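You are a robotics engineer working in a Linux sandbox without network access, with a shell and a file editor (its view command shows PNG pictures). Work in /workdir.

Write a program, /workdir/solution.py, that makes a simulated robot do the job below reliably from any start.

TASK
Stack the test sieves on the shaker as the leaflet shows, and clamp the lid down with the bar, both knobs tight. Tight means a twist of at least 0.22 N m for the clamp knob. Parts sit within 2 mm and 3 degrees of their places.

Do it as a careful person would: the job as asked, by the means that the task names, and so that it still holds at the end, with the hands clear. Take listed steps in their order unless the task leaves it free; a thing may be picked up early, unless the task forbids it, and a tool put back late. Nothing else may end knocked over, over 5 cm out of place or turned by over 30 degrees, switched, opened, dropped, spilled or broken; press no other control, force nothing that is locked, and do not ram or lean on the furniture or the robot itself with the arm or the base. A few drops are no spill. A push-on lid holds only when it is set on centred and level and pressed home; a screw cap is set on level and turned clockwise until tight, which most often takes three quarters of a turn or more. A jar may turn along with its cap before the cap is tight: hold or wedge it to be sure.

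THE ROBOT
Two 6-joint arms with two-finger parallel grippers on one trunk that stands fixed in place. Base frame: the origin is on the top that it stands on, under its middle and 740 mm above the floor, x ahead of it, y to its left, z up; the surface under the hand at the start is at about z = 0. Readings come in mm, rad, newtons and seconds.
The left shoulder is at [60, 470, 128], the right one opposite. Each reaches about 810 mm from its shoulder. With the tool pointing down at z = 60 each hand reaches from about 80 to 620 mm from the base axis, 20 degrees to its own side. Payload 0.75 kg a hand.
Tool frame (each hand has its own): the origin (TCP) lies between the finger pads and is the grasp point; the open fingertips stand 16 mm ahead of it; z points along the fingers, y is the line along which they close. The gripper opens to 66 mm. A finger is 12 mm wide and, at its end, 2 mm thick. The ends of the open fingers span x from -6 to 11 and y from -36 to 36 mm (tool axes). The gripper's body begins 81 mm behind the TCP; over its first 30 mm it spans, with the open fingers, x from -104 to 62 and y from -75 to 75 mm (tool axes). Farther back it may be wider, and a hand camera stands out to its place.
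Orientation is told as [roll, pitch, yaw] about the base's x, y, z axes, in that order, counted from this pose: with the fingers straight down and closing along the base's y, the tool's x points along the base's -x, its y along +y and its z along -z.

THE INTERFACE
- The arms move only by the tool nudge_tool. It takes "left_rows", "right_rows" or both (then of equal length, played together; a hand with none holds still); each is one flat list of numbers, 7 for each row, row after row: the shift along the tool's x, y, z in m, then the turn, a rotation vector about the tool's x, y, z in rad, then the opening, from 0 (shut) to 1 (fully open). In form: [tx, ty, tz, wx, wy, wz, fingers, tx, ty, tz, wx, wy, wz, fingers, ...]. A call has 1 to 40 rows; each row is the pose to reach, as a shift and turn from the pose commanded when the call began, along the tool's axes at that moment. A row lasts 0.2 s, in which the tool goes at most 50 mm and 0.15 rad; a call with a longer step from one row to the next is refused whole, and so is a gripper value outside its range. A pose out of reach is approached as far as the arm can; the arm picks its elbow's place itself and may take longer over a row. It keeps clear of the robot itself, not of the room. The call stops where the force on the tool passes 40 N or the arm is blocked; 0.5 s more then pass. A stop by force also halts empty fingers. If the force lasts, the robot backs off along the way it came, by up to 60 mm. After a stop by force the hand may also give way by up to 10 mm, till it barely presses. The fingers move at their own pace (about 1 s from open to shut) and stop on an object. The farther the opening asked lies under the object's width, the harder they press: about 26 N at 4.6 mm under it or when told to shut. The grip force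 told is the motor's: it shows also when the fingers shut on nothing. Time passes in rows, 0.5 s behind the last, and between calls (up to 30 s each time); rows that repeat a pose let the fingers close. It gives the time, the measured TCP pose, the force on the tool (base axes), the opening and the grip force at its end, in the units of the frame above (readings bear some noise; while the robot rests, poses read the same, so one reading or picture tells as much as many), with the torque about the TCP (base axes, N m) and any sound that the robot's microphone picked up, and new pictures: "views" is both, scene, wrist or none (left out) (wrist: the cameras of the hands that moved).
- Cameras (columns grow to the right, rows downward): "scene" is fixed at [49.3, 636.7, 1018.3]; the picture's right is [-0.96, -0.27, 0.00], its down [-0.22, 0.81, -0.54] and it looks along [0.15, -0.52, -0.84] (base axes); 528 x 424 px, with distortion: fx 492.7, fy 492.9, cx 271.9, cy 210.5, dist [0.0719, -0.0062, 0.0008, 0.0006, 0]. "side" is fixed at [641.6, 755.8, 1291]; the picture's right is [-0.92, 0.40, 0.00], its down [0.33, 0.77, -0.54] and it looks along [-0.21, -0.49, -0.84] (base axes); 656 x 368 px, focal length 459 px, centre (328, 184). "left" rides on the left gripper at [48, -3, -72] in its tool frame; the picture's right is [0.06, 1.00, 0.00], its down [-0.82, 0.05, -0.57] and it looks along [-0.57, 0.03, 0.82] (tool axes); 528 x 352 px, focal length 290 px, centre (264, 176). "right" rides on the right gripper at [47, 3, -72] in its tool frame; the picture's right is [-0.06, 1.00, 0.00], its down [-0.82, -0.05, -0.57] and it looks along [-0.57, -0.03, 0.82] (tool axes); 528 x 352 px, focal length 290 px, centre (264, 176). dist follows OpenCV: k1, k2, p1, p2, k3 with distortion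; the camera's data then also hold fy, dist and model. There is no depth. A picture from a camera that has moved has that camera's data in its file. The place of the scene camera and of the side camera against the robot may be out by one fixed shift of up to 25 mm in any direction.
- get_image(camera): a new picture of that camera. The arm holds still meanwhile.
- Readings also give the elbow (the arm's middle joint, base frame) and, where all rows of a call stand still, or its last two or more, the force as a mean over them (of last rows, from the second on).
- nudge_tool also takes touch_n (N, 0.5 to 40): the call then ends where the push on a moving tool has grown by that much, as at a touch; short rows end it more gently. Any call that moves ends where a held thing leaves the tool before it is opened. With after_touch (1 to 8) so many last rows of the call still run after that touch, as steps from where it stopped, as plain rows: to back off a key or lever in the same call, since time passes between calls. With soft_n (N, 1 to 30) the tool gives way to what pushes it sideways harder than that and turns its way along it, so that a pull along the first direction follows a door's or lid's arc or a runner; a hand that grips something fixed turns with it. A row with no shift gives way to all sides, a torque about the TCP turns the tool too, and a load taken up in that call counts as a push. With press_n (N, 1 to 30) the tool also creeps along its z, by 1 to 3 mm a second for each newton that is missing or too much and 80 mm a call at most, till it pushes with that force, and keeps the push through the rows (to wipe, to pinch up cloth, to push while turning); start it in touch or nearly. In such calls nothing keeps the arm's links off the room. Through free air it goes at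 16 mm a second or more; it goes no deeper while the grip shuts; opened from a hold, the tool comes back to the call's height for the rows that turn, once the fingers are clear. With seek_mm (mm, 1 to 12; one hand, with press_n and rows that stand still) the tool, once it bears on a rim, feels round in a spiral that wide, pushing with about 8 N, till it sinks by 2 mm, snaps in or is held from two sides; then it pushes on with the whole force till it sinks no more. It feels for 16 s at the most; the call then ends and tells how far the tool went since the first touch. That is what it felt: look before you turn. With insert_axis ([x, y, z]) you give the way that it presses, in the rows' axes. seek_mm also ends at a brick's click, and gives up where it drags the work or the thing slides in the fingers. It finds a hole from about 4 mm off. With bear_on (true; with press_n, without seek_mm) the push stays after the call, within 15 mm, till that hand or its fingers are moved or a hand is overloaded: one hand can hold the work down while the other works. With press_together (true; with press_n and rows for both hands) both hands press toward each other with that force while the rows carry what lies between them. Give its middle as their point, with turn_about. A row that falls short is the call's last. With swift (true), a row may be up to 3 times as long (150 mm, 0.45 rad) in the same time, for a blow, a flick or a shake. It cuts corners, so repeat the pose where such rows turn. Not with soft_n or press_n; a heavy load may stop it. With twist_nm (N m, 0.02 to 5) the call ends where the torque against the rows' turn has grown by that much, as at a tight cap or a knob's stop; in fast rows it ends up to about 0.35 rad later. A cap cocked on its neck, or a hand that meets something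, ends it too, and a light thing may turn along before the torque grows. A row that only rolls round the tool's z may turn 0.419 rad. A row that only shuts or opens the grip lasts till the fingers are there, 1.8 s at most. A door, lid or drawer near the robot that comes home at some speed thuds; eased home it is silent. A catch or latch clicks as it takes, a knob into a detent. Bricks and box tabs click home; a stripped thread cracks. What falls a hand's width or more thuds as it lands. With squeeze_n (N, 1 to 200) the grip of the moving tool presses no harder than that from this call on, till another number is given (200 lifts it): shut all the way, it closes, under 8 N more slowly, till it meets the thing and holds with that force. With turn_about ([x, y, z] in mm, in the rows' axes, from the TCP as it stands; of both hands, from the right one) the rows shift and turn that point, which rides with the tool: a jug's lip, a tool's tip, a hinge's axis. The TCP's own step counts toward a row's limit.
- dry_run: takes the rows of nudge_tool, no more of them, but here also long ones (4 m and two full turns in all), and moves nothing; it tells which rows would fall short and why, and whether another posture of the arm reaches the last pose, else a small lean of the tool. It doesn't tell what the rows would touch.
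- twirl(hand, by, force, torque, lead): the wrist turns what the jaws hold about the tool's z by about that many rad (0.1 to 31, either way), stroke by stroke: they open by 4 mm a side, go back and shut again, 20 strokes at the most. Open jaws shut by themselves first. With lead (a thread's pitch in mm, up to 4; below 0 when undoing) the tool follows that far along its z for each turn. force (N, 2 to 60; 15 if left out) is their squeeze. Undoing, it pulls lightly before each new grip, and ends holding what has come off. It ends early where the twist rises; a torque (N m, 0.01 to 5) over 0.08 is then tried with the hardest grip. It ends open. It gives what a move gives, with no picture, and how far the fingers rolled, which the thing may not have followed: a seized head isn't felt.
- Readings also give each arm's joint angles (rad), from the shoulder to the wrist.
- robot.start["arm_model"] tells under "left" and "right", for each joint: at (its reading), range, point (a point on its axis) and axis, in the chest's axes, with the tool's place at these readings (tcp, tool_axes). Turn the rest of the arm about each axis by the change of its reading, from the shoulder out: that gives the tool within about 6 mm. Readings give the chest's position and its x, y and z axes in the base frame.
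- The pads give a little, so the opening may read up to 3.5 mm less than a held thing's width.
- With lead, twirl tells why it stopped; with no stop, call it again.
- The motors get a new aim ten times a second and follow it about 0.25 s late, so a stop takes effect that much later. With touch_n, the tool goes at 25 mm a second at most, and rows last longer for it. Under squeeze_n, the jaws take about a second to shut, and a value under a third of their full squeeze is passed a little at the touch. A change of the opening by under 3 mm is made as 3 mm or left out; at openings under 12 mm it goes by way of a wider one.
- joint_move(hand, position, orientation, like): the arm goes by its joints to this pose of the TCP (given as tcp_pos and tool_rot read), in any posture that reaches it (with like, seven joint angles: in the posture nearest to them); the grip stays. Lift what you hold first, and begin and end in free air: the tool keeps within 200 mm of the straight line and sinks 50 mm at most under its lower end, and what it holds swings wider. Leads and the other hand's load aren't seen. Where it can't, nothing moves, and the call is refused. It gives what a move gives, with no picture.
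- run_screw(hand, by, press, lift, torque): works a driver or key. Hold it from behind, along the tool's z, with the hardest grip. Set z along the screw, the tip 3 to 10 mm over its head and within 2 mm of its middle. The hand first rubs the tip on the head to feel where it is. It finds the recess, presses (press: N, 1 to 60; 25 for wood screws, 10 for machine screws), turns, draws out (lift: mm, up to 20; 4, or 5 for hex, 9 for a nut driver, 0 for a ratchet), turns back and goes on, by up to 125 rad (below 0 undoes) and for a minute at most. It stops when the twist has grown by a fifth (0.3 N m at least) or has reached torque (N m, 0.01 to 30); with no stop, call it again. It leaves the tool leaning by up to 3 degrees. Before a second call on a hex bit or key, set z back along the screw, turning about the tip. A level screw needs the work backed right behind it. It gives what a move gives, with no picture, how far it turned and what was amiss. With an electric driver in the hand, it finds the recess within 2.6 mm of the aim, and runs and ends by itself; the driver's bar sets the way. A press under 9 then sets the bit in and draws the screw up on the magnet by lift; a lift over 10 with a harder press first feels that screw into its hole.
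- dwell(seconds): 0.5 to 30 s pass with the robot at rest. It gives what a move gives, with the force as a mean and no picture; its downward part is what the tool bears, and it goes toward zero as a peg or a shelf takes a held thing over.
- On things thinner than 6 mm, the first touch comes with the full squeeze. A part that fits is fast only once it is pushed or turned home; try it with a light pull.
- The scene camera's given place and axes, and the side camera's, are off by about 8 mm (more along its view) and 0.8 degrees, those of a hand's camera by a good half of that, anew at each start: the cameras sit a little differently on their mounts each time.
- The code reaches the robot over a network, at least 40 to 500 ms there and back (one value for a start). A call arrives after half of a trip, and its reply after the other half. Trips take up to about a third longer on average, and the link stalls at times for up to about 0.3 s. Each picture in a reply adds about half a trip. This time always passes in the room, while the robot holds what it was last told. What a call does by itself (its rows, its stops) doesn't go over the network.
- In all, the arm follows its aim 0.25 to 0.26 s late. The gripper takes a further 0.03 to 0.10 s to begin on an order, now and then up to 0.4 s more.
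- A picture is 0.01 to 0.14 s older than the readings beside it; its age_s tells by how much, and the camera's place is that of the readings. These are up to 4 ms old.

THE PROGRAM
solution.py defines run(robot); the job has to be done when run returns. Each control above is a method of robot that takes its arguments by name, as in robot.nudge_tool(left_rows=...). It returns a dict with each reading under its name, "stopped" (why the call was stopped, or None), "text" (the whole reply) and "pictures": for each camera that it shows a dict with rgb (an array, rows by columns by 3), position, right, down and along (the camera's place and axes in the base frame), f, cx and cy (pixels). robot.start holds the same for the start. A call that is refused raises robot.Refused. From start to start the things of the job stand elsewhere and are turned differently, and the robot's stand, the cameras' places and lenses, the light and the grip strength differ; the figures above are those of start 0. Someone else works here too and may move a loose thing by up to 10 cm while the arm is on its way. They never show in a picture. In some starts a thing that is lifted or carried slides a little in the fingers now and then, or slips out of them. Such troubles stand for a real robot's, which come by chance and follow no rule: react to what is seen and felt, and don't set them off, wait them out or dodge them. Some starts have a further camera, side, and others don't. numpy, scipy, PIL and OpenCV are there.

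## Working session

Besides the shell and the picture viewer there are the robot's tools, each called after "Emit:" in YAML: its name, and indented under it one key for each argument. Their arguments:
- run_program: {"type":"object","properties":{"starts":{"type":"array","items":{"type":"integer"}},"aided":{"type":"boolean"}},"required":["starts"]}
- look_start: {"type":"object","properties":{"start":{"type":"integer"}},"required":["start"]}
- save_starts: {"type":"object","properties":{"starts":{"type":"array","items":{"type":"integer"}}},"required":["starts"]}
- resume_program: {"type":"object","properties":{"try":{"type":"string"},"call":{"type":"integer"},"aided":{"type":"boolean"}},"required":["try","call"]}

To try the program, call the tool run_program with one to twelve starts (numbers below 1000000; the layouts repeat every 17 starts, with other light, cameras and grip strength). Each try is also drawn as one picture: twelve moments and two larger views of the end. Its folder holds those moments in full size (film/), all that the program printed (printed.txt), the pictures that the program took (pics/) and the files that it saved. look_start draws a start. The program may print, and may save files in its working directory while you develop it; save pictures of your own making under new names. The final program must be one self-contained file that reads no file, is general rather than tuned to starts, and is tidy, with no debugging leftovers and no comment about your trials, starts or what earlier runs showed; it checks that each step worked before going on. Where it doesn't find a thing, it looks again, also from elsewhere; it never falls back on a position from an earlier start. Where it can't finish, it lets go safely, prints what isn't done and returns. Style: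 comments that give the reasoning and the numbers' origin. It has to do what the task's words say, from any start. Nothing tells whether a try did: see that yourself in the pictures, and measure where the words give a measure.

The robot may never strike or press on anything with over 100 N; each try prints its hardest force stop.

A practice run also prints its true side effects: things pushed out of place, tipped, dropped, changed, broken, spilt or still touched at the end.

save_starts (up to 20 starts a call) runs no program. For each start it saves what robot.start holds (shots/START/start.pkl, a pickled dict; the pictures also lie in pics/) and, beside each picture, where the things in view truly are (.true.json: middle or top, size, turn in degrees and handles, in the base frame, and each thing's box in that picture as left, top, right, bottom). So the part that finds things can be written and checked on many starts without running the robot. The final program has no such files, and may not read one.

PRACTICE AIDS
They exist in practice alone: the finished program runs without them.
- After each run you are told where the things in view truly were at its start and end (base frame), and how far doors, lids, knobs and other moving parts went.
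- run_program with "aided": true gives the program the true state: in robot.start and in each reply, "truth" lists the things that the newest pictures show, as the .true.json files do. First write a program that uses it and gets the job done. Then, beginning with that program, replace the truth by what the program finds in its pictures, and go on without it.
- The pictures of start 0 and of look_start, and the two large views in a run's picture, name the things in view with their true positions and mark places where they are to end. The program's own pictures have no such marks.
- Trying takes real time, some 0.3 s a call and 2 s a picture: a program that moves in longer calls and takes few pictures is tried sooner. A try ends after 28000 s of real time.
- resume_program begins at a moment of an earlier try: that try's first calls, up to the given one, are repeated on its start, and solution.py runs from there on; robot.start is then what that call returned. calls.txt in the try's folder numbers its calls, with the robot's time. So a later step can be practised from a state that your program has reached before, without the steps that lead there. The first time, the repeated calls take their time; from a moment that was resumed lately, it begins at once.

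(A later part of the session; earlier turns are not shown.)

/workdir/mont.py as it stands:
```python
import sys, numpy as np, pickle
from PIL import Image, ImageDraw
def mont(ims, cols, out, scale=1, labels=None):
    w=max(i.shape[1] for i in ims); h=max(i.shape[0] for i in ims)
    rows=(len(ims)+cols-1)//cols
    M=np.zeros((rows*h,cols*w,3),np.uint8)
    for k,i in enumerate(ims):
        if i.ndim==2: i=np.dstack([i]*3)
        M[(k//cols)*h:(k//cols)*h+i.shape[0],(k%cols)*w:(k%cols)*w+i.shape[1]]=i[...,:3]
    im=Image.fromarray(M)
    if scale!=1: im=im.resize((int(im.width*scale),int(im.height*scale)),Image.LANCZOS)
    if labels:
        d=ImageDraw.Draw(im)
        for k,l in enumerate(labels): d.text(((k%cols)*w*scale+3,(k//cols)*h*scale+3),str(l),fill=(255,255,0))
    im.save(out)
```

```bash
cd /workdir; cat src/i_job.py; cat src/e_room.py
```

```text
# ---------------------------------------------------------------- the job

LID_PLACE, BAR_PLACE = Pose((PLATE_Z + 7 * STACK_PITCH) * UP), Pose(POST_SHOULDER * UP)
BAR_TOP = POST_SHOULDER + Bar.height
THREAD = 2 * np.pi * (STUD_TOP - BAR_TOP) / 1.25  # rad from the stud's tip down to the bar, at M8's pitch
STROKE_STEP = 0.125  # rad a row
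RUNNING_GRIP, RUNNING_TWIST = 10.0, 0.12  # N and N m: so light a grip slips before it can harm the thread
# N m.  The task asks for 0.22; the reading holds up to 0.08 of the wrist's own friction and 0.03 of noise.
# Round the flutes the pads begin to slip at 0.3 to 0.6, so the aim isn't always met.
TWIST_AIM, TWIST_LEAST = 0.42, 0.33


class Job(Handler):
    draws = 0  # how often the stack has been drawn upright

    def lid_offset(self):
        """How far the lid lies off the axis.  Seen with the shaker in one picture from above, it is good to 0.3 mm."""
        arm = min(self.arms, key=lambda arm: np.linalg.norm(arm.shoulder))
        self.take_turn(arm)
        top = LID_PLACE.p + Lid.disc_top * UP
        q = arm.angles_for(poses_facing(arm, top, (180, 210, 240), (-20, 0, 20)))
        q = q[at_ease(arm, q)]
        q = q[arm_clearance(arm, q, self.solids(arm), FULL_OPENING) > 25]
        # The steepest view that shows both posts.
        view, tips = arm.sightings[0].view, np.array([[0, side * (POST_Y + 10), STUD_TOP] for side in (-1, 1)])
        worth = [view.sees(view.pixels(tips, camera)).all() - np.hypot(*camera.p[:2]) / 60
                 for camera in arm.pose_at(q) @ arm.camera_in_hand()]
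        arm.grip(FULL_OPENING)
        self.travel(arm, q[np.argmax(worth)])
        view = arm.look()
        shaker = fit_shape(view, partial(shaker_edges, tips=True), Pose(), [2] * 3 + [0.005] * 3, (4, 3, 2, 1.5)).pose
        starts = [LID_PLACE.shifted(by) for by in flat_grid((0, 0), 4, 4, 0).reshape(-1, 3)]
        fit = self.lid.fit(view, LID_PLACE, [5, 5, 1, 0.005, 0.005, 1e-4], 3, starts)
        note('fit', part='lid', pose=(fit.pose.p, fit.pose.R), cam=(view.camera.p, view.camera.R), arm=arm.name, guess=(LID_PLACE.p, LID_PLACE.R), kind='offset')  #DBG
        if fit.share < 0.35:  # the bar hides half of its edges
            raise Setback("the lid can't be made out from above")
        top = shaker(top[None])[0]
        off = view.on_plane(view.pixels(fit.pose.p + Lid.disc_top * UP), top[2]) - top
        say('OFFSET', off, 'abs', fit.pose.p - LID_PLACE.p, 'share', fit.share, 'eye', view.camera.p)  #DBG
        return off

    def draw_upright(self, off):
        """Take the seated lid by its knob and draw it, with the stack under it, back by this offset."""
        lid = self.lid
        lid.pose, lid.placed, lid.askew = LID_PLACE.shifted(off), False, True
        arm, grasp, _ = self.plan(lid, lid.pose)
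        hand = self.take_hold(arm, lid, grasp).shifted(-off) @ arm.hold.inverse()
        if np.linalg.norm(off) > 2.5:  # the upper joints give first, so only going past the middle leaves no bow
            arm.slide(hand.shifted(-off / 2), pace=3)
        arm.settle(hand, within=0.3, pace=3)
        say('  drawn', tw(arm.pose.minus(hand)))  #DBG
        self.release(arm)
        lid.pose, lid.placed, lid.askew = LID_PLACE, True, False

    def cover(self):
        """Take the next step toward a bar that lies on an upright stack.  True if it does."""
        if not self.lid.placed:
            self.mount(self.lid, LID_PLACE)
        off = self.lid_offset()
        covered = self.bar.pose and self.bar.pose.p[2] > STACK_LOW
        # The task allows 2 mm, of which the picture's doubt takes some; and the bar may drag the lid as it lands.
        # The demand eases with each draw that fails to meet it.
        if np.linalg.norm(off) < min((1.7 if covered else 1.0) + 0.1 * self.draws, 2.0):
            if self.bar.placed:
                return True
            self.mount(self.bar, BAR_PLACE)
        elif covered:
            self.bar.placed, self.bar.askew = False, True
            arm, grasp, _ = self.plan(self.bar, self.bar.pose)
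            self.pick(arm, self.bar, grasp)
            self.put_aside(arm)
        else:
            self.draws += 1
            self.draw_upright(off)
        return False

    def stroke(self, knob):
        """The arm, and its joint angles along the longest clockwise turn that it can give a knob on its post.

        At the end of its reach the hand has to lean, and swings round the post as on a crank.
        """
        turns = np.arange(2 * np.pi, -2 * np.pi, -STROKE_STEP)
        choices = []
        for arm in self.arms:
            for tilt, grasp in zip(TILTS, knob.grasps()):
                hands = knob.pose.shifted(2 * UP) @ yawed(turns) @ grasp  # the fingertips pass 9 mm over the bar
                q = arm.angles_for(hands)
                able = comfort(arm, hands, self.beside(arm, knob, knob.pose), knob, (0, 25)) > 0
                able &= np.abs(np.nan_to_num(q[:, 5])) < 2.7
                runs = np.split(np.arange(len(turns)), np.flatnonzero(~able | np.roll(~able, 1)))
                longest = max(runs, key=len)
                choices.append((len(longest) / (1 + abs(tilt) / 15), arm, q[longest]))
        _, arm, path = max(choices, key=lambda choice: choice[0])
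        say('STROKE', arm.name, len(path), 'tilt', arm.pose_at(path[0]).lean(), path[0], path[-1])  #DBG
        if len(path) < 5:
            raise Failure("neither arm can turn the knob")
        return arm, path

    def regrip(self, arm, knob, path, squeeze):
        """Open, go back to the stroke's beginning, and take hold of the knob again."""
        arm.grip(knob.opening)
        back = path[:np.abs(path - arm.q).sum(1).argmin()][::-1]
        if len(back):
            arm.follow(back)
        arm.settle(arm.pose_at(path[0]), within=0.8, tries=3)
        if np.hypot(*arm.pose.minus(arm.pose_at(path[0]))[:2]) > 4:
            raise Setback("a finger is caught on the bar")
        arm.grip(0, squeeze_n=squeeze)
        if not arm.grips(knob):
            knob.lose(knob.pose, askew=True)
            raise Setback("the knob has left its stud")

    def tighten(self, arm, path):
        """Turn the held knob in short steps until the wrist bears the twist aimed at.  Returns the most it bore."""
        steps = np.vstack([np.linspace(a, b, 3, endpoint=False) for a, b in zip(path, path[1:])])
        twists, held, first = [0.0], 0.0, arm.pose.minus(arm.pose_at(steps[0]))[:2]
        for q in steps[1:40]:
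            stopped = arm.follow([q], rest=1, learn=False)
            # Once a pad slips, the hand rolls off round the knob, and no more twist is to be had.
            if stopped or np.linalg.norm(arm.pose.minus(arm.pose_at(q))[:2] - first) > 5:
                break
            torque = self.robot.dwell(seconds=0.5)[arm.name + "_ft_torque"]
            # Only the part about the hand's own axis comes from a joint with little friction.
            twists.append(-np.dot(torque, arm.told_pose(arm.reply).R[:, 2]))
            held = max(held, np.mean(twists[-2:]))
            if held > TWIST_AIM or (len(twists) > 12 and held < RUNNING_TWIST):
                break
        say('   twists', np.round(twists, 2))  #DBG
        return held

    def screw_down(self, knob):
        """Run a knob down its stud and tighten it.  True if the wrist felt it to be tight."""
        # The pads are long enough to stay at the height where the knob will end.
        knob.pose = Pose([*knob.pose.p[:2], BAR_TOP])
        arm, path = self.stroke(knob)
        self.take_turn(arm)
        arm.grip(knob.opening)
        middle = arm.pose_at(path[len(path) // 2])
        self.travel(arm, arm.angles_for(middle.shifted(25 * UP)))
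        arm.settle(middle.shifted(24 * UP), within=1.5, tries=2)
        arm.slide(middle, pace=5)
        try:
            # What is left of the thread, and half of it again for what slips.
            for _ in range(1 + int((max(THREAD - knob.turned, 0) + THREAD / 2) / (STROKE_STEP * len(path)))):
                self.regrip(arm, knob, path, RUNNING_GRIP)
                stopped = arm.follow(path[1:], learn=False, twist_nm=RUNNING_TWIST)
                knob.turned += STROKE_STEP * np.abs(path - arm.q).sum(1).argmin()
                say('   stroke', knob.turned, stopped and stopped[:20], arm.width, (arm.pose.p - middle.p), arm.reply[arm.name + '_ft_torque'][2])  #DBG
                if stopped or knob.turned > THREAD + 8:
                    self.regrip(arm, knob, path, 200)
                    if self.tighten(arm, path) > TWIST_LEAST:
                        break
            else:
                return False
        finally:
            arm.grip(knob.opening, squeeze_n=200)
            arm.slide(arm.pose.shifted(25 * UP), pace=6)
        # A knob that stops early is cocked, or the bar under it is.
        if knob.turned < 0.8 * THREAD and not self.inspect(arm, knob, knob.pose):
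            raise Failure("a knob is stuck above its place")
        return True

    def clamp(self, post):
        """Bring a knob to a post, unless one is on it, and screw it down.  True if it is tight."""
        # The knob that is on this post already, or else the loose one that lies most to its side.
        knob = max(self.knobs, key=lambda knob: post * knob.pose.p[1] * (1e3 if knob.placed else 1) if knob.pose else 0)
        for _ in range(4):
            try:
                if not knob.placed:
                    self.mount(knob, Pose([0, post, STUD_TOP]))
                    checkpoint(self, 'knob on')  #DBG
                return self.screw_down(knob)
            except Setback as setback:
                print("%s; trying again" % setback)
                say('SETBACK', setback)  #DBG
        raise Failure("a knob could not be screwed down")

    def retighten(self):
        """Go over both knobs again, for pulling down one end of the bar may ease the other."""
        if not all([self.clamp(post) or self.clamp(post) for post in (POST_Y, -POST_Y)]):
            raise Failure("the fingers slip on a knob before its twist is sure")

    def steps(self):
        """The job as the leaflet gives it: what to do, and how."""
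        yield "find the parts", self.survey
        for index, part in enumerate(self.dishes + [self.lid]):
            yield "set the %s on" % part.name, partial(self.mount, part, Pose([0, 0, PLATE_Z + index * STACK_PITCH]))
        yield "lay the bar over the lid", partial(self.persist, self.cover, "the stack does not stay upright")
        yield "screw the left knob down", partial(self.clamp, POST_Y)
        yield "screw the right knob down", partial(self.clamp, -POST_Y)
        yield "make sure that both knobs are tight", self.retighten

    def withdraw(self):
        """Put down what is still held, and take both hands away."""
        # Twice over, for an arm that was held up often gets away at the next try.
        for arm in 2 * sorted(self.arms, key=lambda arm: -np.abs(arm.q - HOME)[:5].max()):
            try:
                if arm.held:
                    self.let_go(arm)
                self.park(arm)
            except Failure as failure:
                print(failure)


def run(robot):
    job = Job(robot)
    JOB.append(job)  #DBG
    to_do = list(job.steps())
    try:
        while to_do:
            to_do[0][1]()
            checkpoint(job, to_do[0][0].replace('find the parts', 'survey'))  #DBG
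            to_do.pop(0)
    except Exception as failure:  # whatever the cause, the hands still have to let go and come away
        checkpoint(job, 'failure'); say(traceback.format_exc())  #DBG
        print("Stopped: %s.  Not done: %s." % (failure, "; ".join(what for what, _ in to_do)))
    else:
        print("The sieves are stacked and the lid is clamped.")
    finally:
        job.withdraw()


# ---------------------------------------------------------------- keeping clear

class Prism:
    """An upright solid whose footprint is a rectangle grown by a radius."""

    def __init__(self, place, top, radius=0.0, half=(0.0, 0.0), yaw=0.0, low=-1e3):
        self.place, self.half = [float(v) for v in place], half
        self.top, self.radius, self.yaw, self.low = float(top), float(radius), float(yaw), float(low)

    def aside(self, x, y, z):
        x, y = x - self.place[0], y - self.place[1]
        if any(self.half):
            cos, sin = np.cos(self.yaw), np.sin(self.yaw)
            x, y = (np.maximum(np.abs(cos * x + sin * y) - self.half[0], 0),
                    np.maximum(np.abs(cos * y - sin * x) - self.half[1], 0))
        return np.sqrt(x * x + y * y) - self.radius


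class Patches:
    """Upright solids whose footprints are the marked cells of the bench's map."""

    def __init__(self, marked, top):
        self.top, self.low = top, -1e3
        self.distance = cv2.distanceTransform((~marked).astype(np.uint8), cv2.DIST_L2, 5) * MAP_CELL - MAP_CELL / 2

    def aside(self, x, y, z):
        return self.distance[map_index(x), map_index(y)]


class Tent:
    """The leaflet, an A3 card folded into a tent.  Its frame lies at the middle of its front foot, x backward."""

    half_length, depth, top, low = 210.0, 193.0, 265.0, -1e3

    def __init__(self, pose):
        self.back = pose.inverse()

    def aside(self, x, y, z):
        x, y = (self.back.R[k, 0] * x + self.back.R[k, 1] * y + self.back.p[k] for k in (0, 1))
        slope = np.arctan2(self.depth / 2, self.top)
        off_face = (np.abs(x - self.depth / 2) - self.depth / 2) * np.cos(slope) + z * np.sin(slope)
        # The map places its edges to about a centimetre.
        return np.maximum(off_face, np.abs(y) - self.half_length) - 12


MAP_HALF, MAP_CELL = 850.0, 5.0  # the bench's map reaches this far from the shaker each way


def map_index(value):
    return np.rint((np.clip(value, -MAP_HALF, MAP_HALF) + MAP_HALF) / MAP_CELL).astype(int)


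def gaps(points, solids):
    """How far each point (..., 3) is from the nearest solid."""
    x, y, z = np.ascontiguousarray(np.moveaxis(points, -1, 0), np.float32)
    gap = np.full(z.shape, 1e3, np.float32)
    for solid in solids:
        aside, above = solid.aside(x, y, z), np.maximum(z - solid.top, solid.low - z)
        corner = np.sqrt(aside * aside + above * above)
        gap = np.minimum(gap, np.where((aside > 0) & (above > 0), corner, np.maximum(aside, above)))
    return gap


def layer(top):
    """A solid that covers the whole bench up to this height."""
    return Prism((0, 0), top, radius=1e4)


# The hand as balls (x, y, z, radius) in tool axes.  A finger's y counts from its pad outward.
FINGER_BALLS = np.array([[x, radius - 0.5, z, radius] for z, radius, ends in (
    (13, 2.5, (-2, 7)), (3, 4.5, (-2.5, 7)), (-11, 6.5, (-5, 8)), (-25, 9, (-7, 9)), (-39, 11, (-10, 11)),
    (-53, 13.5, (-15, 15)), (-68, 16, (0,))) for x in ends])
BODY_BALLS = np.array([[x, y, -91, 15] for x in (-11, 9) for y in (-63, -42, 42, 63)]  # the fingers' rail
                      + [[x, y, z, 17] for x, z in ((-91, -110), (-68, -121), (-45, -126))  # a housing
                         for y in (-10, 10)]
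                      + [[50, 0, -82, 15], [28, 0, -90, 13],  # the hand's camera on its stalk
                         [-5, 0, -100, 30], [-5, 0, -130, 30], [0, 0, -165, 42], [0, 0, -200, 38]])


def hand_balls(opening):
    finger = FINGER_BALLS + [0, opening / 2, 0, 0]
    return np.vstack([finger, finger * [1, -1, 1, 1], BODY_BALLS])


def arm_clearance(arm, q, solids, opening, load=None):
    """The least gap (mm) between the solids and the arm at joint angles (..., 6), with a load's balls in its hand."""
    q = np.nan_to_num(q)
    elbow, wrist, tool = arm.chain.links(q + arm.joint_error(q, arm.calibration))
    balls = hand_balls(opening) if load is None else np.vstack([hand_balls(opening), load])
    forearm = elbow[..., None, :] + np.linspace(0, 0.85, 6)[:, None] * (wrist - elbow)[..., None, :]
    centres = np.concatenate([tool(balls[:, :3]), forearm], -2)
    return (gaps(arm.base()(centres), solids) - np.r_[balls[:, 3], np.full(6, 40.0)]).min(-1)


JOINT_SWEEP = np.array([500, 500, 400, 200, 200, 110])  # mm that the hand's farthest corner goes for a radian


def find_route(arm, goal, solids, load, margin):
    """Joint-space corners of a way to the joint angles goal that keeps margin (mm) off the solids, or None.

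    It is the cheapest way through a cloud of free postures.  With a load, height costs extra, to keep any fall short.
    """
    ends = np.array([arm.q, goal])
    end_places = arm.pose_at(ends).p
    end_gaps = arm_clearance(arm, ends, solids, arm.width, load)
    least_slack = min(0.02, arm.chain.slack(ends).min() - 1e-3)

    def free(q):
        # The margin tapers off toward an end that itself lies closer to something.
        away = np.linalg.norm(arm.pose_at(q).p[:, None] - end_places, axis=-1)
        needed = np.minimum(margin, (end_gaps - 1 + 0.01 * margin * away).min(-1))
        return (arm_clearance(arm, q, solids, arm.width, load) >= needed) & (arm.chain.slack(q) > least_slack)

    def cheapest(nodes, neighbours, halt):
        """The nodes on the best way from the first to the last, each linked to its nearest ones."""
        length = np.linalg.norm((nodes[:, None] - nodes) * JOINT_SWEEP, axis=-1)
        near = length.argsort(1).argsort(1) <= neighbours
        a, b = np.nonzero(np.triu(near | near.T, 1))
        counts = 1 + (length[a, b] / 18).astype(int)
        leg = np.repeat(np.arange(len(a)), counts)
        share = np.concatenate([(np.arange(count) + 0.5) / count for count in counts])[:, None]
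        q = nodes[a[leg]] * (1 - share) + nodes[b[leg]] * share
        dear = np.ones(len(q)) if load is None else 1 + arm.pose_at(q).p[:, 2] / 40
        cost = np.zeros(length.shape)
        is_free = np.concatenate([free(batch) for batch in np.array_split(q, 1 + len(q) // 2000)])
        cost[a, b] = np.bincount(leg, np.where(is_free, dear, np.inf)) / counts * length[a, b] + halt
        before = dijkstra(cost, directed=False, indices=0, return_predecessors=True)[1]
        way = [len(nodes) - 1]
        while before[way[0]] >= 0:
            way.insert(0, before[way[0]])
        return nodes[way] if way[0] == 0 else None

    if load is None and cheapest(ends, 1, 1) is not None:
        return [goal]
    random = np.random.default_rng(int(margin))

    def cloud(round_these, scatter, count):
        """Free postures scattered round the given ones, some of them nearly as low as the lower end."""
        poses = arm.pose_at(round_these)
        shift = random.normal(size=poses.p.shape) * random.uniform(0.3, 1, (len(poses.p), 1)) * scatter
        low = (end_places[:, 2].min() + 15 - poses.p[:, 2]).clip(-2 * scatter)
        shift[:, 2] = np.where(random.uniform(size=len(low)) < 0.25, low, shift[:, 2])
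        q = arm.angles_for(poses.shifted(shift))
        q = q[arm.chain.slack(q) > 0.03]
        return q[free(q)][:count]

    def along(way, count):
        leg, share = random.integers(len(way) - 1, size=count), random.uniform(size=(count, 1))
        return way[leg] * (1 - share) + way[leg + 1] * share

    # The tight places are at the ends, so these get clouds of their own, with the hand turned as it is there.
    # Another lies along the long way round: draw in, turn at the waist, and stretch out again.
    drawn_in = np.vstack([ends[0], np.where([1, 0, 0, 0, 0, 1], ends, HOME), ends[1]])
    way = cheapest(np.vstack([ends[0], cloud(ends[[0] * 400], 100, 50), cloud(ends[[1] * 400], 100, 50),
                              cloud(along(ends, 900), 170, 150), cloud(along(drawn_in, 400), 40, 80), ends[1]]), 10, 1)
    # Straighten it through ever closer clouds.  Each corner is a halt, which is worth 100 mm of way.
    for scatter in (50, 20):
        if way is not None:
            way = cheapest(np.vstack([way[:-1], cloud(along(way, 120), scatter, 24), goal]), 99, 100)
    say('   route', margin, way is not None and arm.pose_at(way).p.round().astype(int).tolist())  #DBG
    return None if way is None else list(way[1:])
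```

```bash
cd /workdir; cat dev/lib.py; cat dev/harness.py; ls runs/045_start76; grep -v "share.*iv" runs/045_start76/say.txt | tail -60
```

```text
import sys,glob,pickle,time,json,os; sys.path.insert(0,'/workdir')
from mont import mont
for _f in sorted(glob.glob('/workdir/src/*.py')): exec(compile(open(_f).read(),_f,'exec'))
np.set_printoptions(precision=2,suppress=True,linewidth=220)
def say(*a): pass
def note(*a,**k): pass
def tw(t): return np.r_[t[:3], np.degrees(t[3:])]
def load(run):
    f=sorted(glob.glob(f'/workdir/runs/{run}*/log.pkl'))[0] if not os.path.exists(f'/workdir/runs/{run}/log.pkl') else f'/workdir/runs/{run}/log.pkl'
    L,N=pickle.load(open(f,'rb'))
    for n,k,o in L:
        for c,p in (o.get('pictures') or {}).items(): p['rgb']=cv2.imdecode(p['rgb'],cv2.IMREAD_UNCHANGED)
    return L,N
class Rb:
    def __init__(s,start): s.start=start
NAMES=['pan','purple','yellow','blue','red','green','orange','lid','bar','knob','knob']
def dataset(run):
    """cell with final calibrations, all views, truth in shaker frame (approx)"""
    L,N=load(run); c=Cell(Rb(L[0][2])); views=[]; truth={}
    for a in c.arms:
        a.calibration=[k['c'] for t,i,k in N if t=='cal' and k['name']==a.name][-1]; a.sightings=[0]*5
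    for i,(n,k,o) in enumerate(L):
        if 'left_tcp_pos' in o:
            for a in c.arms: a.read(o)
        for a in c.arms:
            if i and a.name in o.get('pictures',{}):
                v=View(a,o['pictures'][a.name]); v.rgb=o['pictures'][a.name]['rgb']; v.i=i; v.survey=any(t=='survey' and j==i for t,j,_ in N); views.append(v)
        T=o.get('truth') or []
        if len(T)>=len(truth.get('all',[])): truth['all']=T
        for t in T:
            if t['name'] in('leaflet','bar rest'): truth[t['name']]=t
    mid=-(c.arms[0].base().inverse().p+c.arms[1].base().inverse().p)/2
    truth['shift']=mid*[1,1,0]
    return c,views,truth
RUNS=sorted([os.path.basename(p) for p in glob.glob('/workdir/runs/01[12]_*')],key=lambda s:int(s.split('start')[1]))
VERBOSE=False
import zlib, io
class _U(pickle.Unpickler):
    def persistent_load(s, p): return None if p in ('robot','none') else globals()[p]
def restore(path): return _U(io.BytesIO(zlib.decompress(open(path,'rb').read()))).load()
def part_named(n):
    return Pan(n) if n=='pan' else Lid(n) if n=='lid' else Bar(n) if n=='bar' else Knob(n) if n=='knob' else Sieve(n.split()[0],*SIEVE_PAINTS[n.split()[0]])
def overlay(L,i,k,S=1.25,draw=True):
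    pic=L[i][2]['pictures'][k['arm']]; im=cv2.resize(pic['rgb'],None,fx=S,fy=S,interpolation=cv2.INTER_CUBIC)
    if draw and k.get('pose'):
        P=Pose(*k['pose']); C=Pose(*k['cam']); e=part_named(k['part']).edges(P.inverse()(C.p[None])[0],np.linalg.norm(P.p-C.p)<174)
        l=(P(e.points)-C.p)@C.R; uv=(l[:,:2]/l[:,2:]*pic['f']+[pic['cx'],pic['cy']])*S-0.5
        for u,d in zip(uv,l[:,2]):
            if d>5 and np.abs(u).max()<3000: cv2.circle(im,(int(u[0]*16),int(u[1]*16)),16,(255,0,0),-1,cv2.LINE_AA,4)
    cv2.putText(im,str(i),(5,20),0,0.7,(255,255,0),2)
    return im
def grid_save(ims,cols=2,path='tmp/a.png'):
    from PIL import Image
    ims=list(ims)
    while len(ims)%cols: ims.append(ims[0]*0)
    Image.fromarray(np.vstack([np.hstack(ims[i:i+cols]) for i in range(0,len(ims),cols)])).save(path)
def replay(run):
    """cell from the run's first checkpoint, and a function giving the View of call i"""
    L,N=load(run); d=sorted(glob.glob(f'/workdir/runs/{run}*'))[0]
    c=restore(sorted(glob.glob(d+'/ckpt_*.z'),key=lambda s:int(s.split('_')[-1][:-2]))[0])
    def view(i):
        name=list(L[i][2]['pictures'])[0]; a=c.arms[name=='right']; j=i
        while 'left_tcp_pos' not in L[j][2]: j-=1
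        a.read(L[j][2]); v=View(a,L[i][2]['pictures'][name]); v.rgb=L[i][2]['pictures'][name]['rgb']; v.truth=L[i][2].get('truth'); v.i=i; return v
    return c,L,N,view
def draw(v,pts,box=None,S=2,gamma=0.75):
    x0,y0,w,h=box or (0,0,528,352)
    im=cv2.resize(np.uint8(255*(v.rgb[y0:y0+h,x0:x0+w]/255.)**gamma),None,fx=S,fy=S,interpolation=cv2.INTER_CUBIC)
    for u in v.pixels(pts):
        if abs(u).max()<2000: cv2.circle(im,tuple(int(x) for x in ((u-[x0,y0]+.5)*S-.5)*16),14,(255,0,0),-1,16,4)
    cv2.putText(im,str(v.i),(5,20),0,0.7,(255,255,0),2)
    return im
Arm.shunned=[]
class CloseView(View):
    def __init__(s,r):
        s.rgb=cv2.imdecode(r['png'],cv2.IMREAD_UNCHANGED); s.image=cv2.GaussianBlur(s.rgb.astype('f'),(0,0),0.7); s.f=r['f']; s.centre=r['centre']
        s.free=np.unpackbits(r['free']).reshape(352,528); s.overheads={}; s.i=r['i']; s.cam=Pose(*r['cam']); s.arm=type('A',(),dict(bench_colour=r['bench']))
    camera=property(lambda s:s.cam)
def closeups(kind=None,part=None):
    for f in sorted(glob.glob('/workdir/tmp/close/*.pkl')):
        for r in pickle.load(open(f,'rb')):
            if (not kind or r['kind']==kind) and (not part or any(p in r['part'] for p in part.split())): yield r
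def matches(v,part,pose,reach=2):
    camera=v.camera; edges=part.edges(pose.inverse()(camera.p[None])[0],np.linalg.norm(pose.p-camera.p)<174); points=pose(edges.points); uv=v.pixels(points)
    normals=unit(v.pixels(points+0.1*edges.along@pose.R.T)-uv)[:,::-1]*[1,-1]; outward=v.pixels(points+0.1*edges.out@pose.R.T)-uv
    normals*=np.where((normals*outward).sum(1)<0,-1,1)[:,None]; seen=v.sees(uv)
    off,st=v.edges_near(uv[seen],normals[seen],edges.cues[seen],reach,part.likeness(v))
    return uv[seen],off,st,edges.points[seen]
def show_fit(v,part,pose,S=1.3,gamma=0.7,text=''):
    im=cv2.resize(np.uint8(255*(v.rgb/255.)**gamma),None,fx=S,fy=S,interpolation=cv2.INTER_CUBIC)
    for u,o,s,_ in zip(*matches(v,part,pose)):
        cv2.circle(im,tuple(int(x) for x in ((u+.5)*S-.5)*16),22,(255,255,0) if abs(o)<1 and s>4.3 else (255,0,255) if s>4.3 else (255,0,0),-1,16,4)
    cv2.putText(im,str(v.i)+text,(5,int(345*S)),0,0.6,(255,255,0),2); return im
def hold_fit(r,v=None):
    v=v or CloseView(r); part=part_named(r['part']); hand=Pose(*r['hand']); guess=Pose(*r['guess'])
    A=type('A',(),dict(held=part,pose=hand,hold=hand.inverse()@guess,look=lambda s:v,width=r['width'],name=r['arm']))()
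    got=[]; globals()['note']=lambda *a,**k: got.append(k); log=[]; globals()['say']=lambda *a: log.append(a)
    try: Handler.check_hold(None,A)
    except Setback: pass
    return v,part,Pose(*got[0]['pose']),log[-1]
def far(st,i): return CloseView(next(r for r in pickle.load(open(f'/workdir/tmp/far/{st}.pkl','rb')) if r['i']==i))
def crop(v,p,pts=np.zeros((0,3)),w=100,S=2.6,gamma=0.8,text=''):
    u=v.pixels(p); x0,y0=int(np.clip(u[0]-w/2,0,528-w)),int(np.clip(u[1]-w/2,0,352-w)); im=draw(v,pts,(x0,y0,w,w),S,gamma)
    cv2.putText(im,text,(5,int(w*S)-6),0,0.5,(255,255,0),1); return im
Part.cramped=False

# ---- development harness
import pickle, time, traceback
np.set_printoptions(precision=2, suppress=True, linewidth=220)
NOTES = []; JOB = []
SPY = None
def say(*a):
    a = [round(float(x), 2) if isinstance(x, (float, np.floating)) else x for x in a]
    print('[%d]' % (len(SPY.log) - 1 if SPY else 0), *a, file=open('say.txt', 'a'))
def note(tag, **k):
    NOTES.append((tag, len(SPY.log) - 1 if SPY else 0, k))
def tw(t): return np.r_[t[:3], np.degrees(t[3:])]
class Spy:
    def __init__(s, robot):
        global SPY
        s.robot = robot; s.start = robot.start; s.Refused = robot.Refused; s.log = [('start', {}, robot.start)]; SPY = s
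    def __getattr__(s, name):
        def call(**k):
            o = getattr(s.robot, name)(**k)
            s.log.append((name, k, o))
            odd = [(a, b) for a, b in o.items() if 'reach' in a or 'sound' in a]
            if o.get('stopped') or odd: say('   !!', name, o.get('stopped'), odd)
            return o
        return call
    def save(s):
        L = []
        for n, k, o in s.log:
            o = dict(o)
            if o.get('pictures'):
                o['pictures'] = {c: dict(p, rgb=cv2.imencode('.png', np.asarray(p['rgb']))[1]) for c, p in o['pictures'].items()}
            L.append((n, k, o))
        pickle.dump((L, NOTES), open('log.pkl', 'wb'))
_run = run
def run(robot):
    spy = Spy(robot); t = time.process_time()
    try:
        _run(spy)
    except Exception:
        say(traceback.format_exc()); print(traceback.format_exc().splitlines()[-1])
        if JOB: checkpoint(JOB[0], 'failure')
    finally:
        say('cpu', time.process_time() - t, 'time', spy.log[-1][2].get('time_s')); spy.save()
import zlib, io, os
class _P(pickle.Pickler):
    def persistent_id(s, o):
        if isinstance(o, Spy): return 'robot'
        if o is UNKNOWN_BENCH: return 'UNKNOWN_BENCH'
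        if isinstance(o, type) and globals().get(o.__name__) is o and o.__module__ == Pose.__module__: return o.__name__
        if isinstance(o, (Tones, Overhead)) or isinstance(o, np.ndarray) and o.shape == (352, 528, 3): return 'none'
class _U(pickle.Unpickler):
    def persistent_load(s, p): return SPY if p == 'robot' else None if p == 'none' else globals()[p]
def checkpoint(job, tag=''):
    b = io.BytesIO(); _P(b).dump(job); n = len(SPY.log) - 1
    open('ckpt_%d.z' % n, 'wb').write(zlib.compress(b.getvalue(), 1)); say('checkpoint', tag, n)
def restore(path):
    return _U(io.BytesIO(zlib.decompress(open(path, 'rb').read()))).load()
calls.txt
ckpt_102.z
ckpt_128.z
ckpt_78.z
film
film.png
log.pkl
pics
printed.txt
say.txt
solution.py
[71] left 182 [ 0.75 -0.49  2.31  0.55  0.71 -1.3 ] [ 0.38  1.21  0.38 -0.46 -0.06  0.04]
[73] left 183 [ 0.55  0.39  1.38  0.72  1.41 -2.09] [ 2.06  1.3   3.07  0.34 -0.22 -0.19]
[75] left 183 [ 1.23 -0.21  2.22 -0.35  0.37 -0.  ] [0.27 1.27 1.93 0.32 0.11 0.23]
[75]    route 18 [[-52, 131, 166], [66, 104, 191], [88, 36, 146]]
[78] left 183 [ 0.77  1.    0.41  0.72  1.87 -2.06] [ 0.85  0.29  1.84 -0.04  0.01  0.12]
[78] left cal [ 0.    0.13 -0.51  2.89  1.59  0.39] [-1.69 -1.84  4.75] [ 0.09 -0.4   0.01] [-267.54   32.21    0.81] [-0.15  0.06  0.73  0.15 -0.12  0.02]
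[78] checkpoint survey 78
[78] PLAN pan 24.13 24.13 right tilt 20 to [ 0.  0. 42.]
[82]   pick pan [ 1.17  0.07 -1.56  0.14 -0.14 -0.  ] [ -43.36 -151.58    0.69]
[85]    at [-0.21  0.56  0.07  0.11 -0.03 -0.08]
[86]   pick pan [-0.26 -0.05  0.24 -0.   -0.    0.  ] [ -43.61 -151.63    0.93]
[87]    at [-0.63 -0.43 -0.13 -0.08  0.15 -0.1 ]
[88]    width 1.8 33.2
[90]   hold  [89. 86.] w 1.8 [-0.36  0.21 -0.6   0.45 -0.42 -0.04] share 0.9
[90]   bring 10.13 [0.94 0.69 1.09 0.41 1.43 1.39]
[90]    route 18 [[-43, -191, 76], [-23, -222, 91], [55, -140, 88], [101, -22, 91], [35, 29, 117], [24, 30, 91]]
[96]   hold  [81. 78.] w 1.8 [-0.28  0.08  0.12  0.26  0.23 -0.05] share 0.89
[97]     over [ 0.09 -0.26 10.97 -0.03  0.13 -0.2 ]
[98]     down [ 0.52  0.12  1.44  0.11  0.03 -0.22]
[99]   hold  [77. 77.] w 1.8 [-0.16  0.05  0.12  0.3  -0.09  0.32] share 0.82
[99]     skirt [0.34 0.17 1.49] 1.67
[99]     off [0.34 0.17 1.49]
[102]   inspect pan [ 0.91 -0.3  -0.16 -0.73 -0.39 -0.  ] share 0.89 scores 113.34 120.48
[102] checkpoint set the pan on 102
[102] PLAN purple sieve 19.62 19.62 left tilt 30 to [ 0.  0. 62.]
[102]    route 18 [[25, 31, 117], [46, 17, 136], [24, -443, 327]]
[107]    gone purple sieve
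[107]   pick purple sieve None None
[107] SETBACK the purple sieve is not where it was
[112]    found purple sieve [-303.37  166.82   -0.77] 0.04
[112] SETBACK neither arm can bring the purple sieve to its place
[114]    found purple sieve [-306.6   166.91   -1.89] 0.32
[114] SETBACK neither arm can bring the purple sieve to its place
[116]    found purple sieve [-307.08  166.74   -1.88] 0.32
[116] SETBACK neither arm can bring the purple sieve to its place
[118]    found purple sieve [-306.82  166.71   -1.86] 0.31
[118] SETBACK neither arm can bring the purple sieve to its place
[120]    found purple sieve [-306.82  166.68   -1.89] 0.32
[120] SETBACK neither arm can bring the purple sieve to its place
[122]    found purple sieve [-305.95  168.54   -1.06] 0.14
[122] SETBACK neither arm can bring the purple sieve to its place
[124]    found purple sieve [-307.4   166.65   -1.79] 0.3
[124] SETBACK neither arm can bring the purple sieve to its place
[126]    found purple sieve [-307.1  167.4   -1.8] 0.32
[126] SETBACK neither arm can bring the purple sieve to its place
[128]    found purple sieve [-306.74  167.03   -1.78] 0.3
[128] SETBACK neither arm can bring the purple sieve to its place
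[128] checkpoint failure 128
[128] Traceback (most recent call last):
  File "solution.py", line 2164, in run
    to_do[0][1]()
    ~~~~~~~~~~~^^
  File "solution.py", line 1951, in mount
    self.persist(partial(self.advance, part, goal), "the %s could not be put in its place" % part.name)
    ~~~~~~~~~~~~^^^^^^^^^^^^^^^^^^^^^^^^^^^^^^^^^^^^^^^^^^^^^^^^^^^^^^^^^^^^^^^^^^^^^^^^^^^^^^^^^^^^^^^
  File "solution.py", line 1925, in persist
    raise Failure(failure)
<run_path>.Failure: the purple sieve could not be put in its place

[129] cpu 59.38 time 375.3
```

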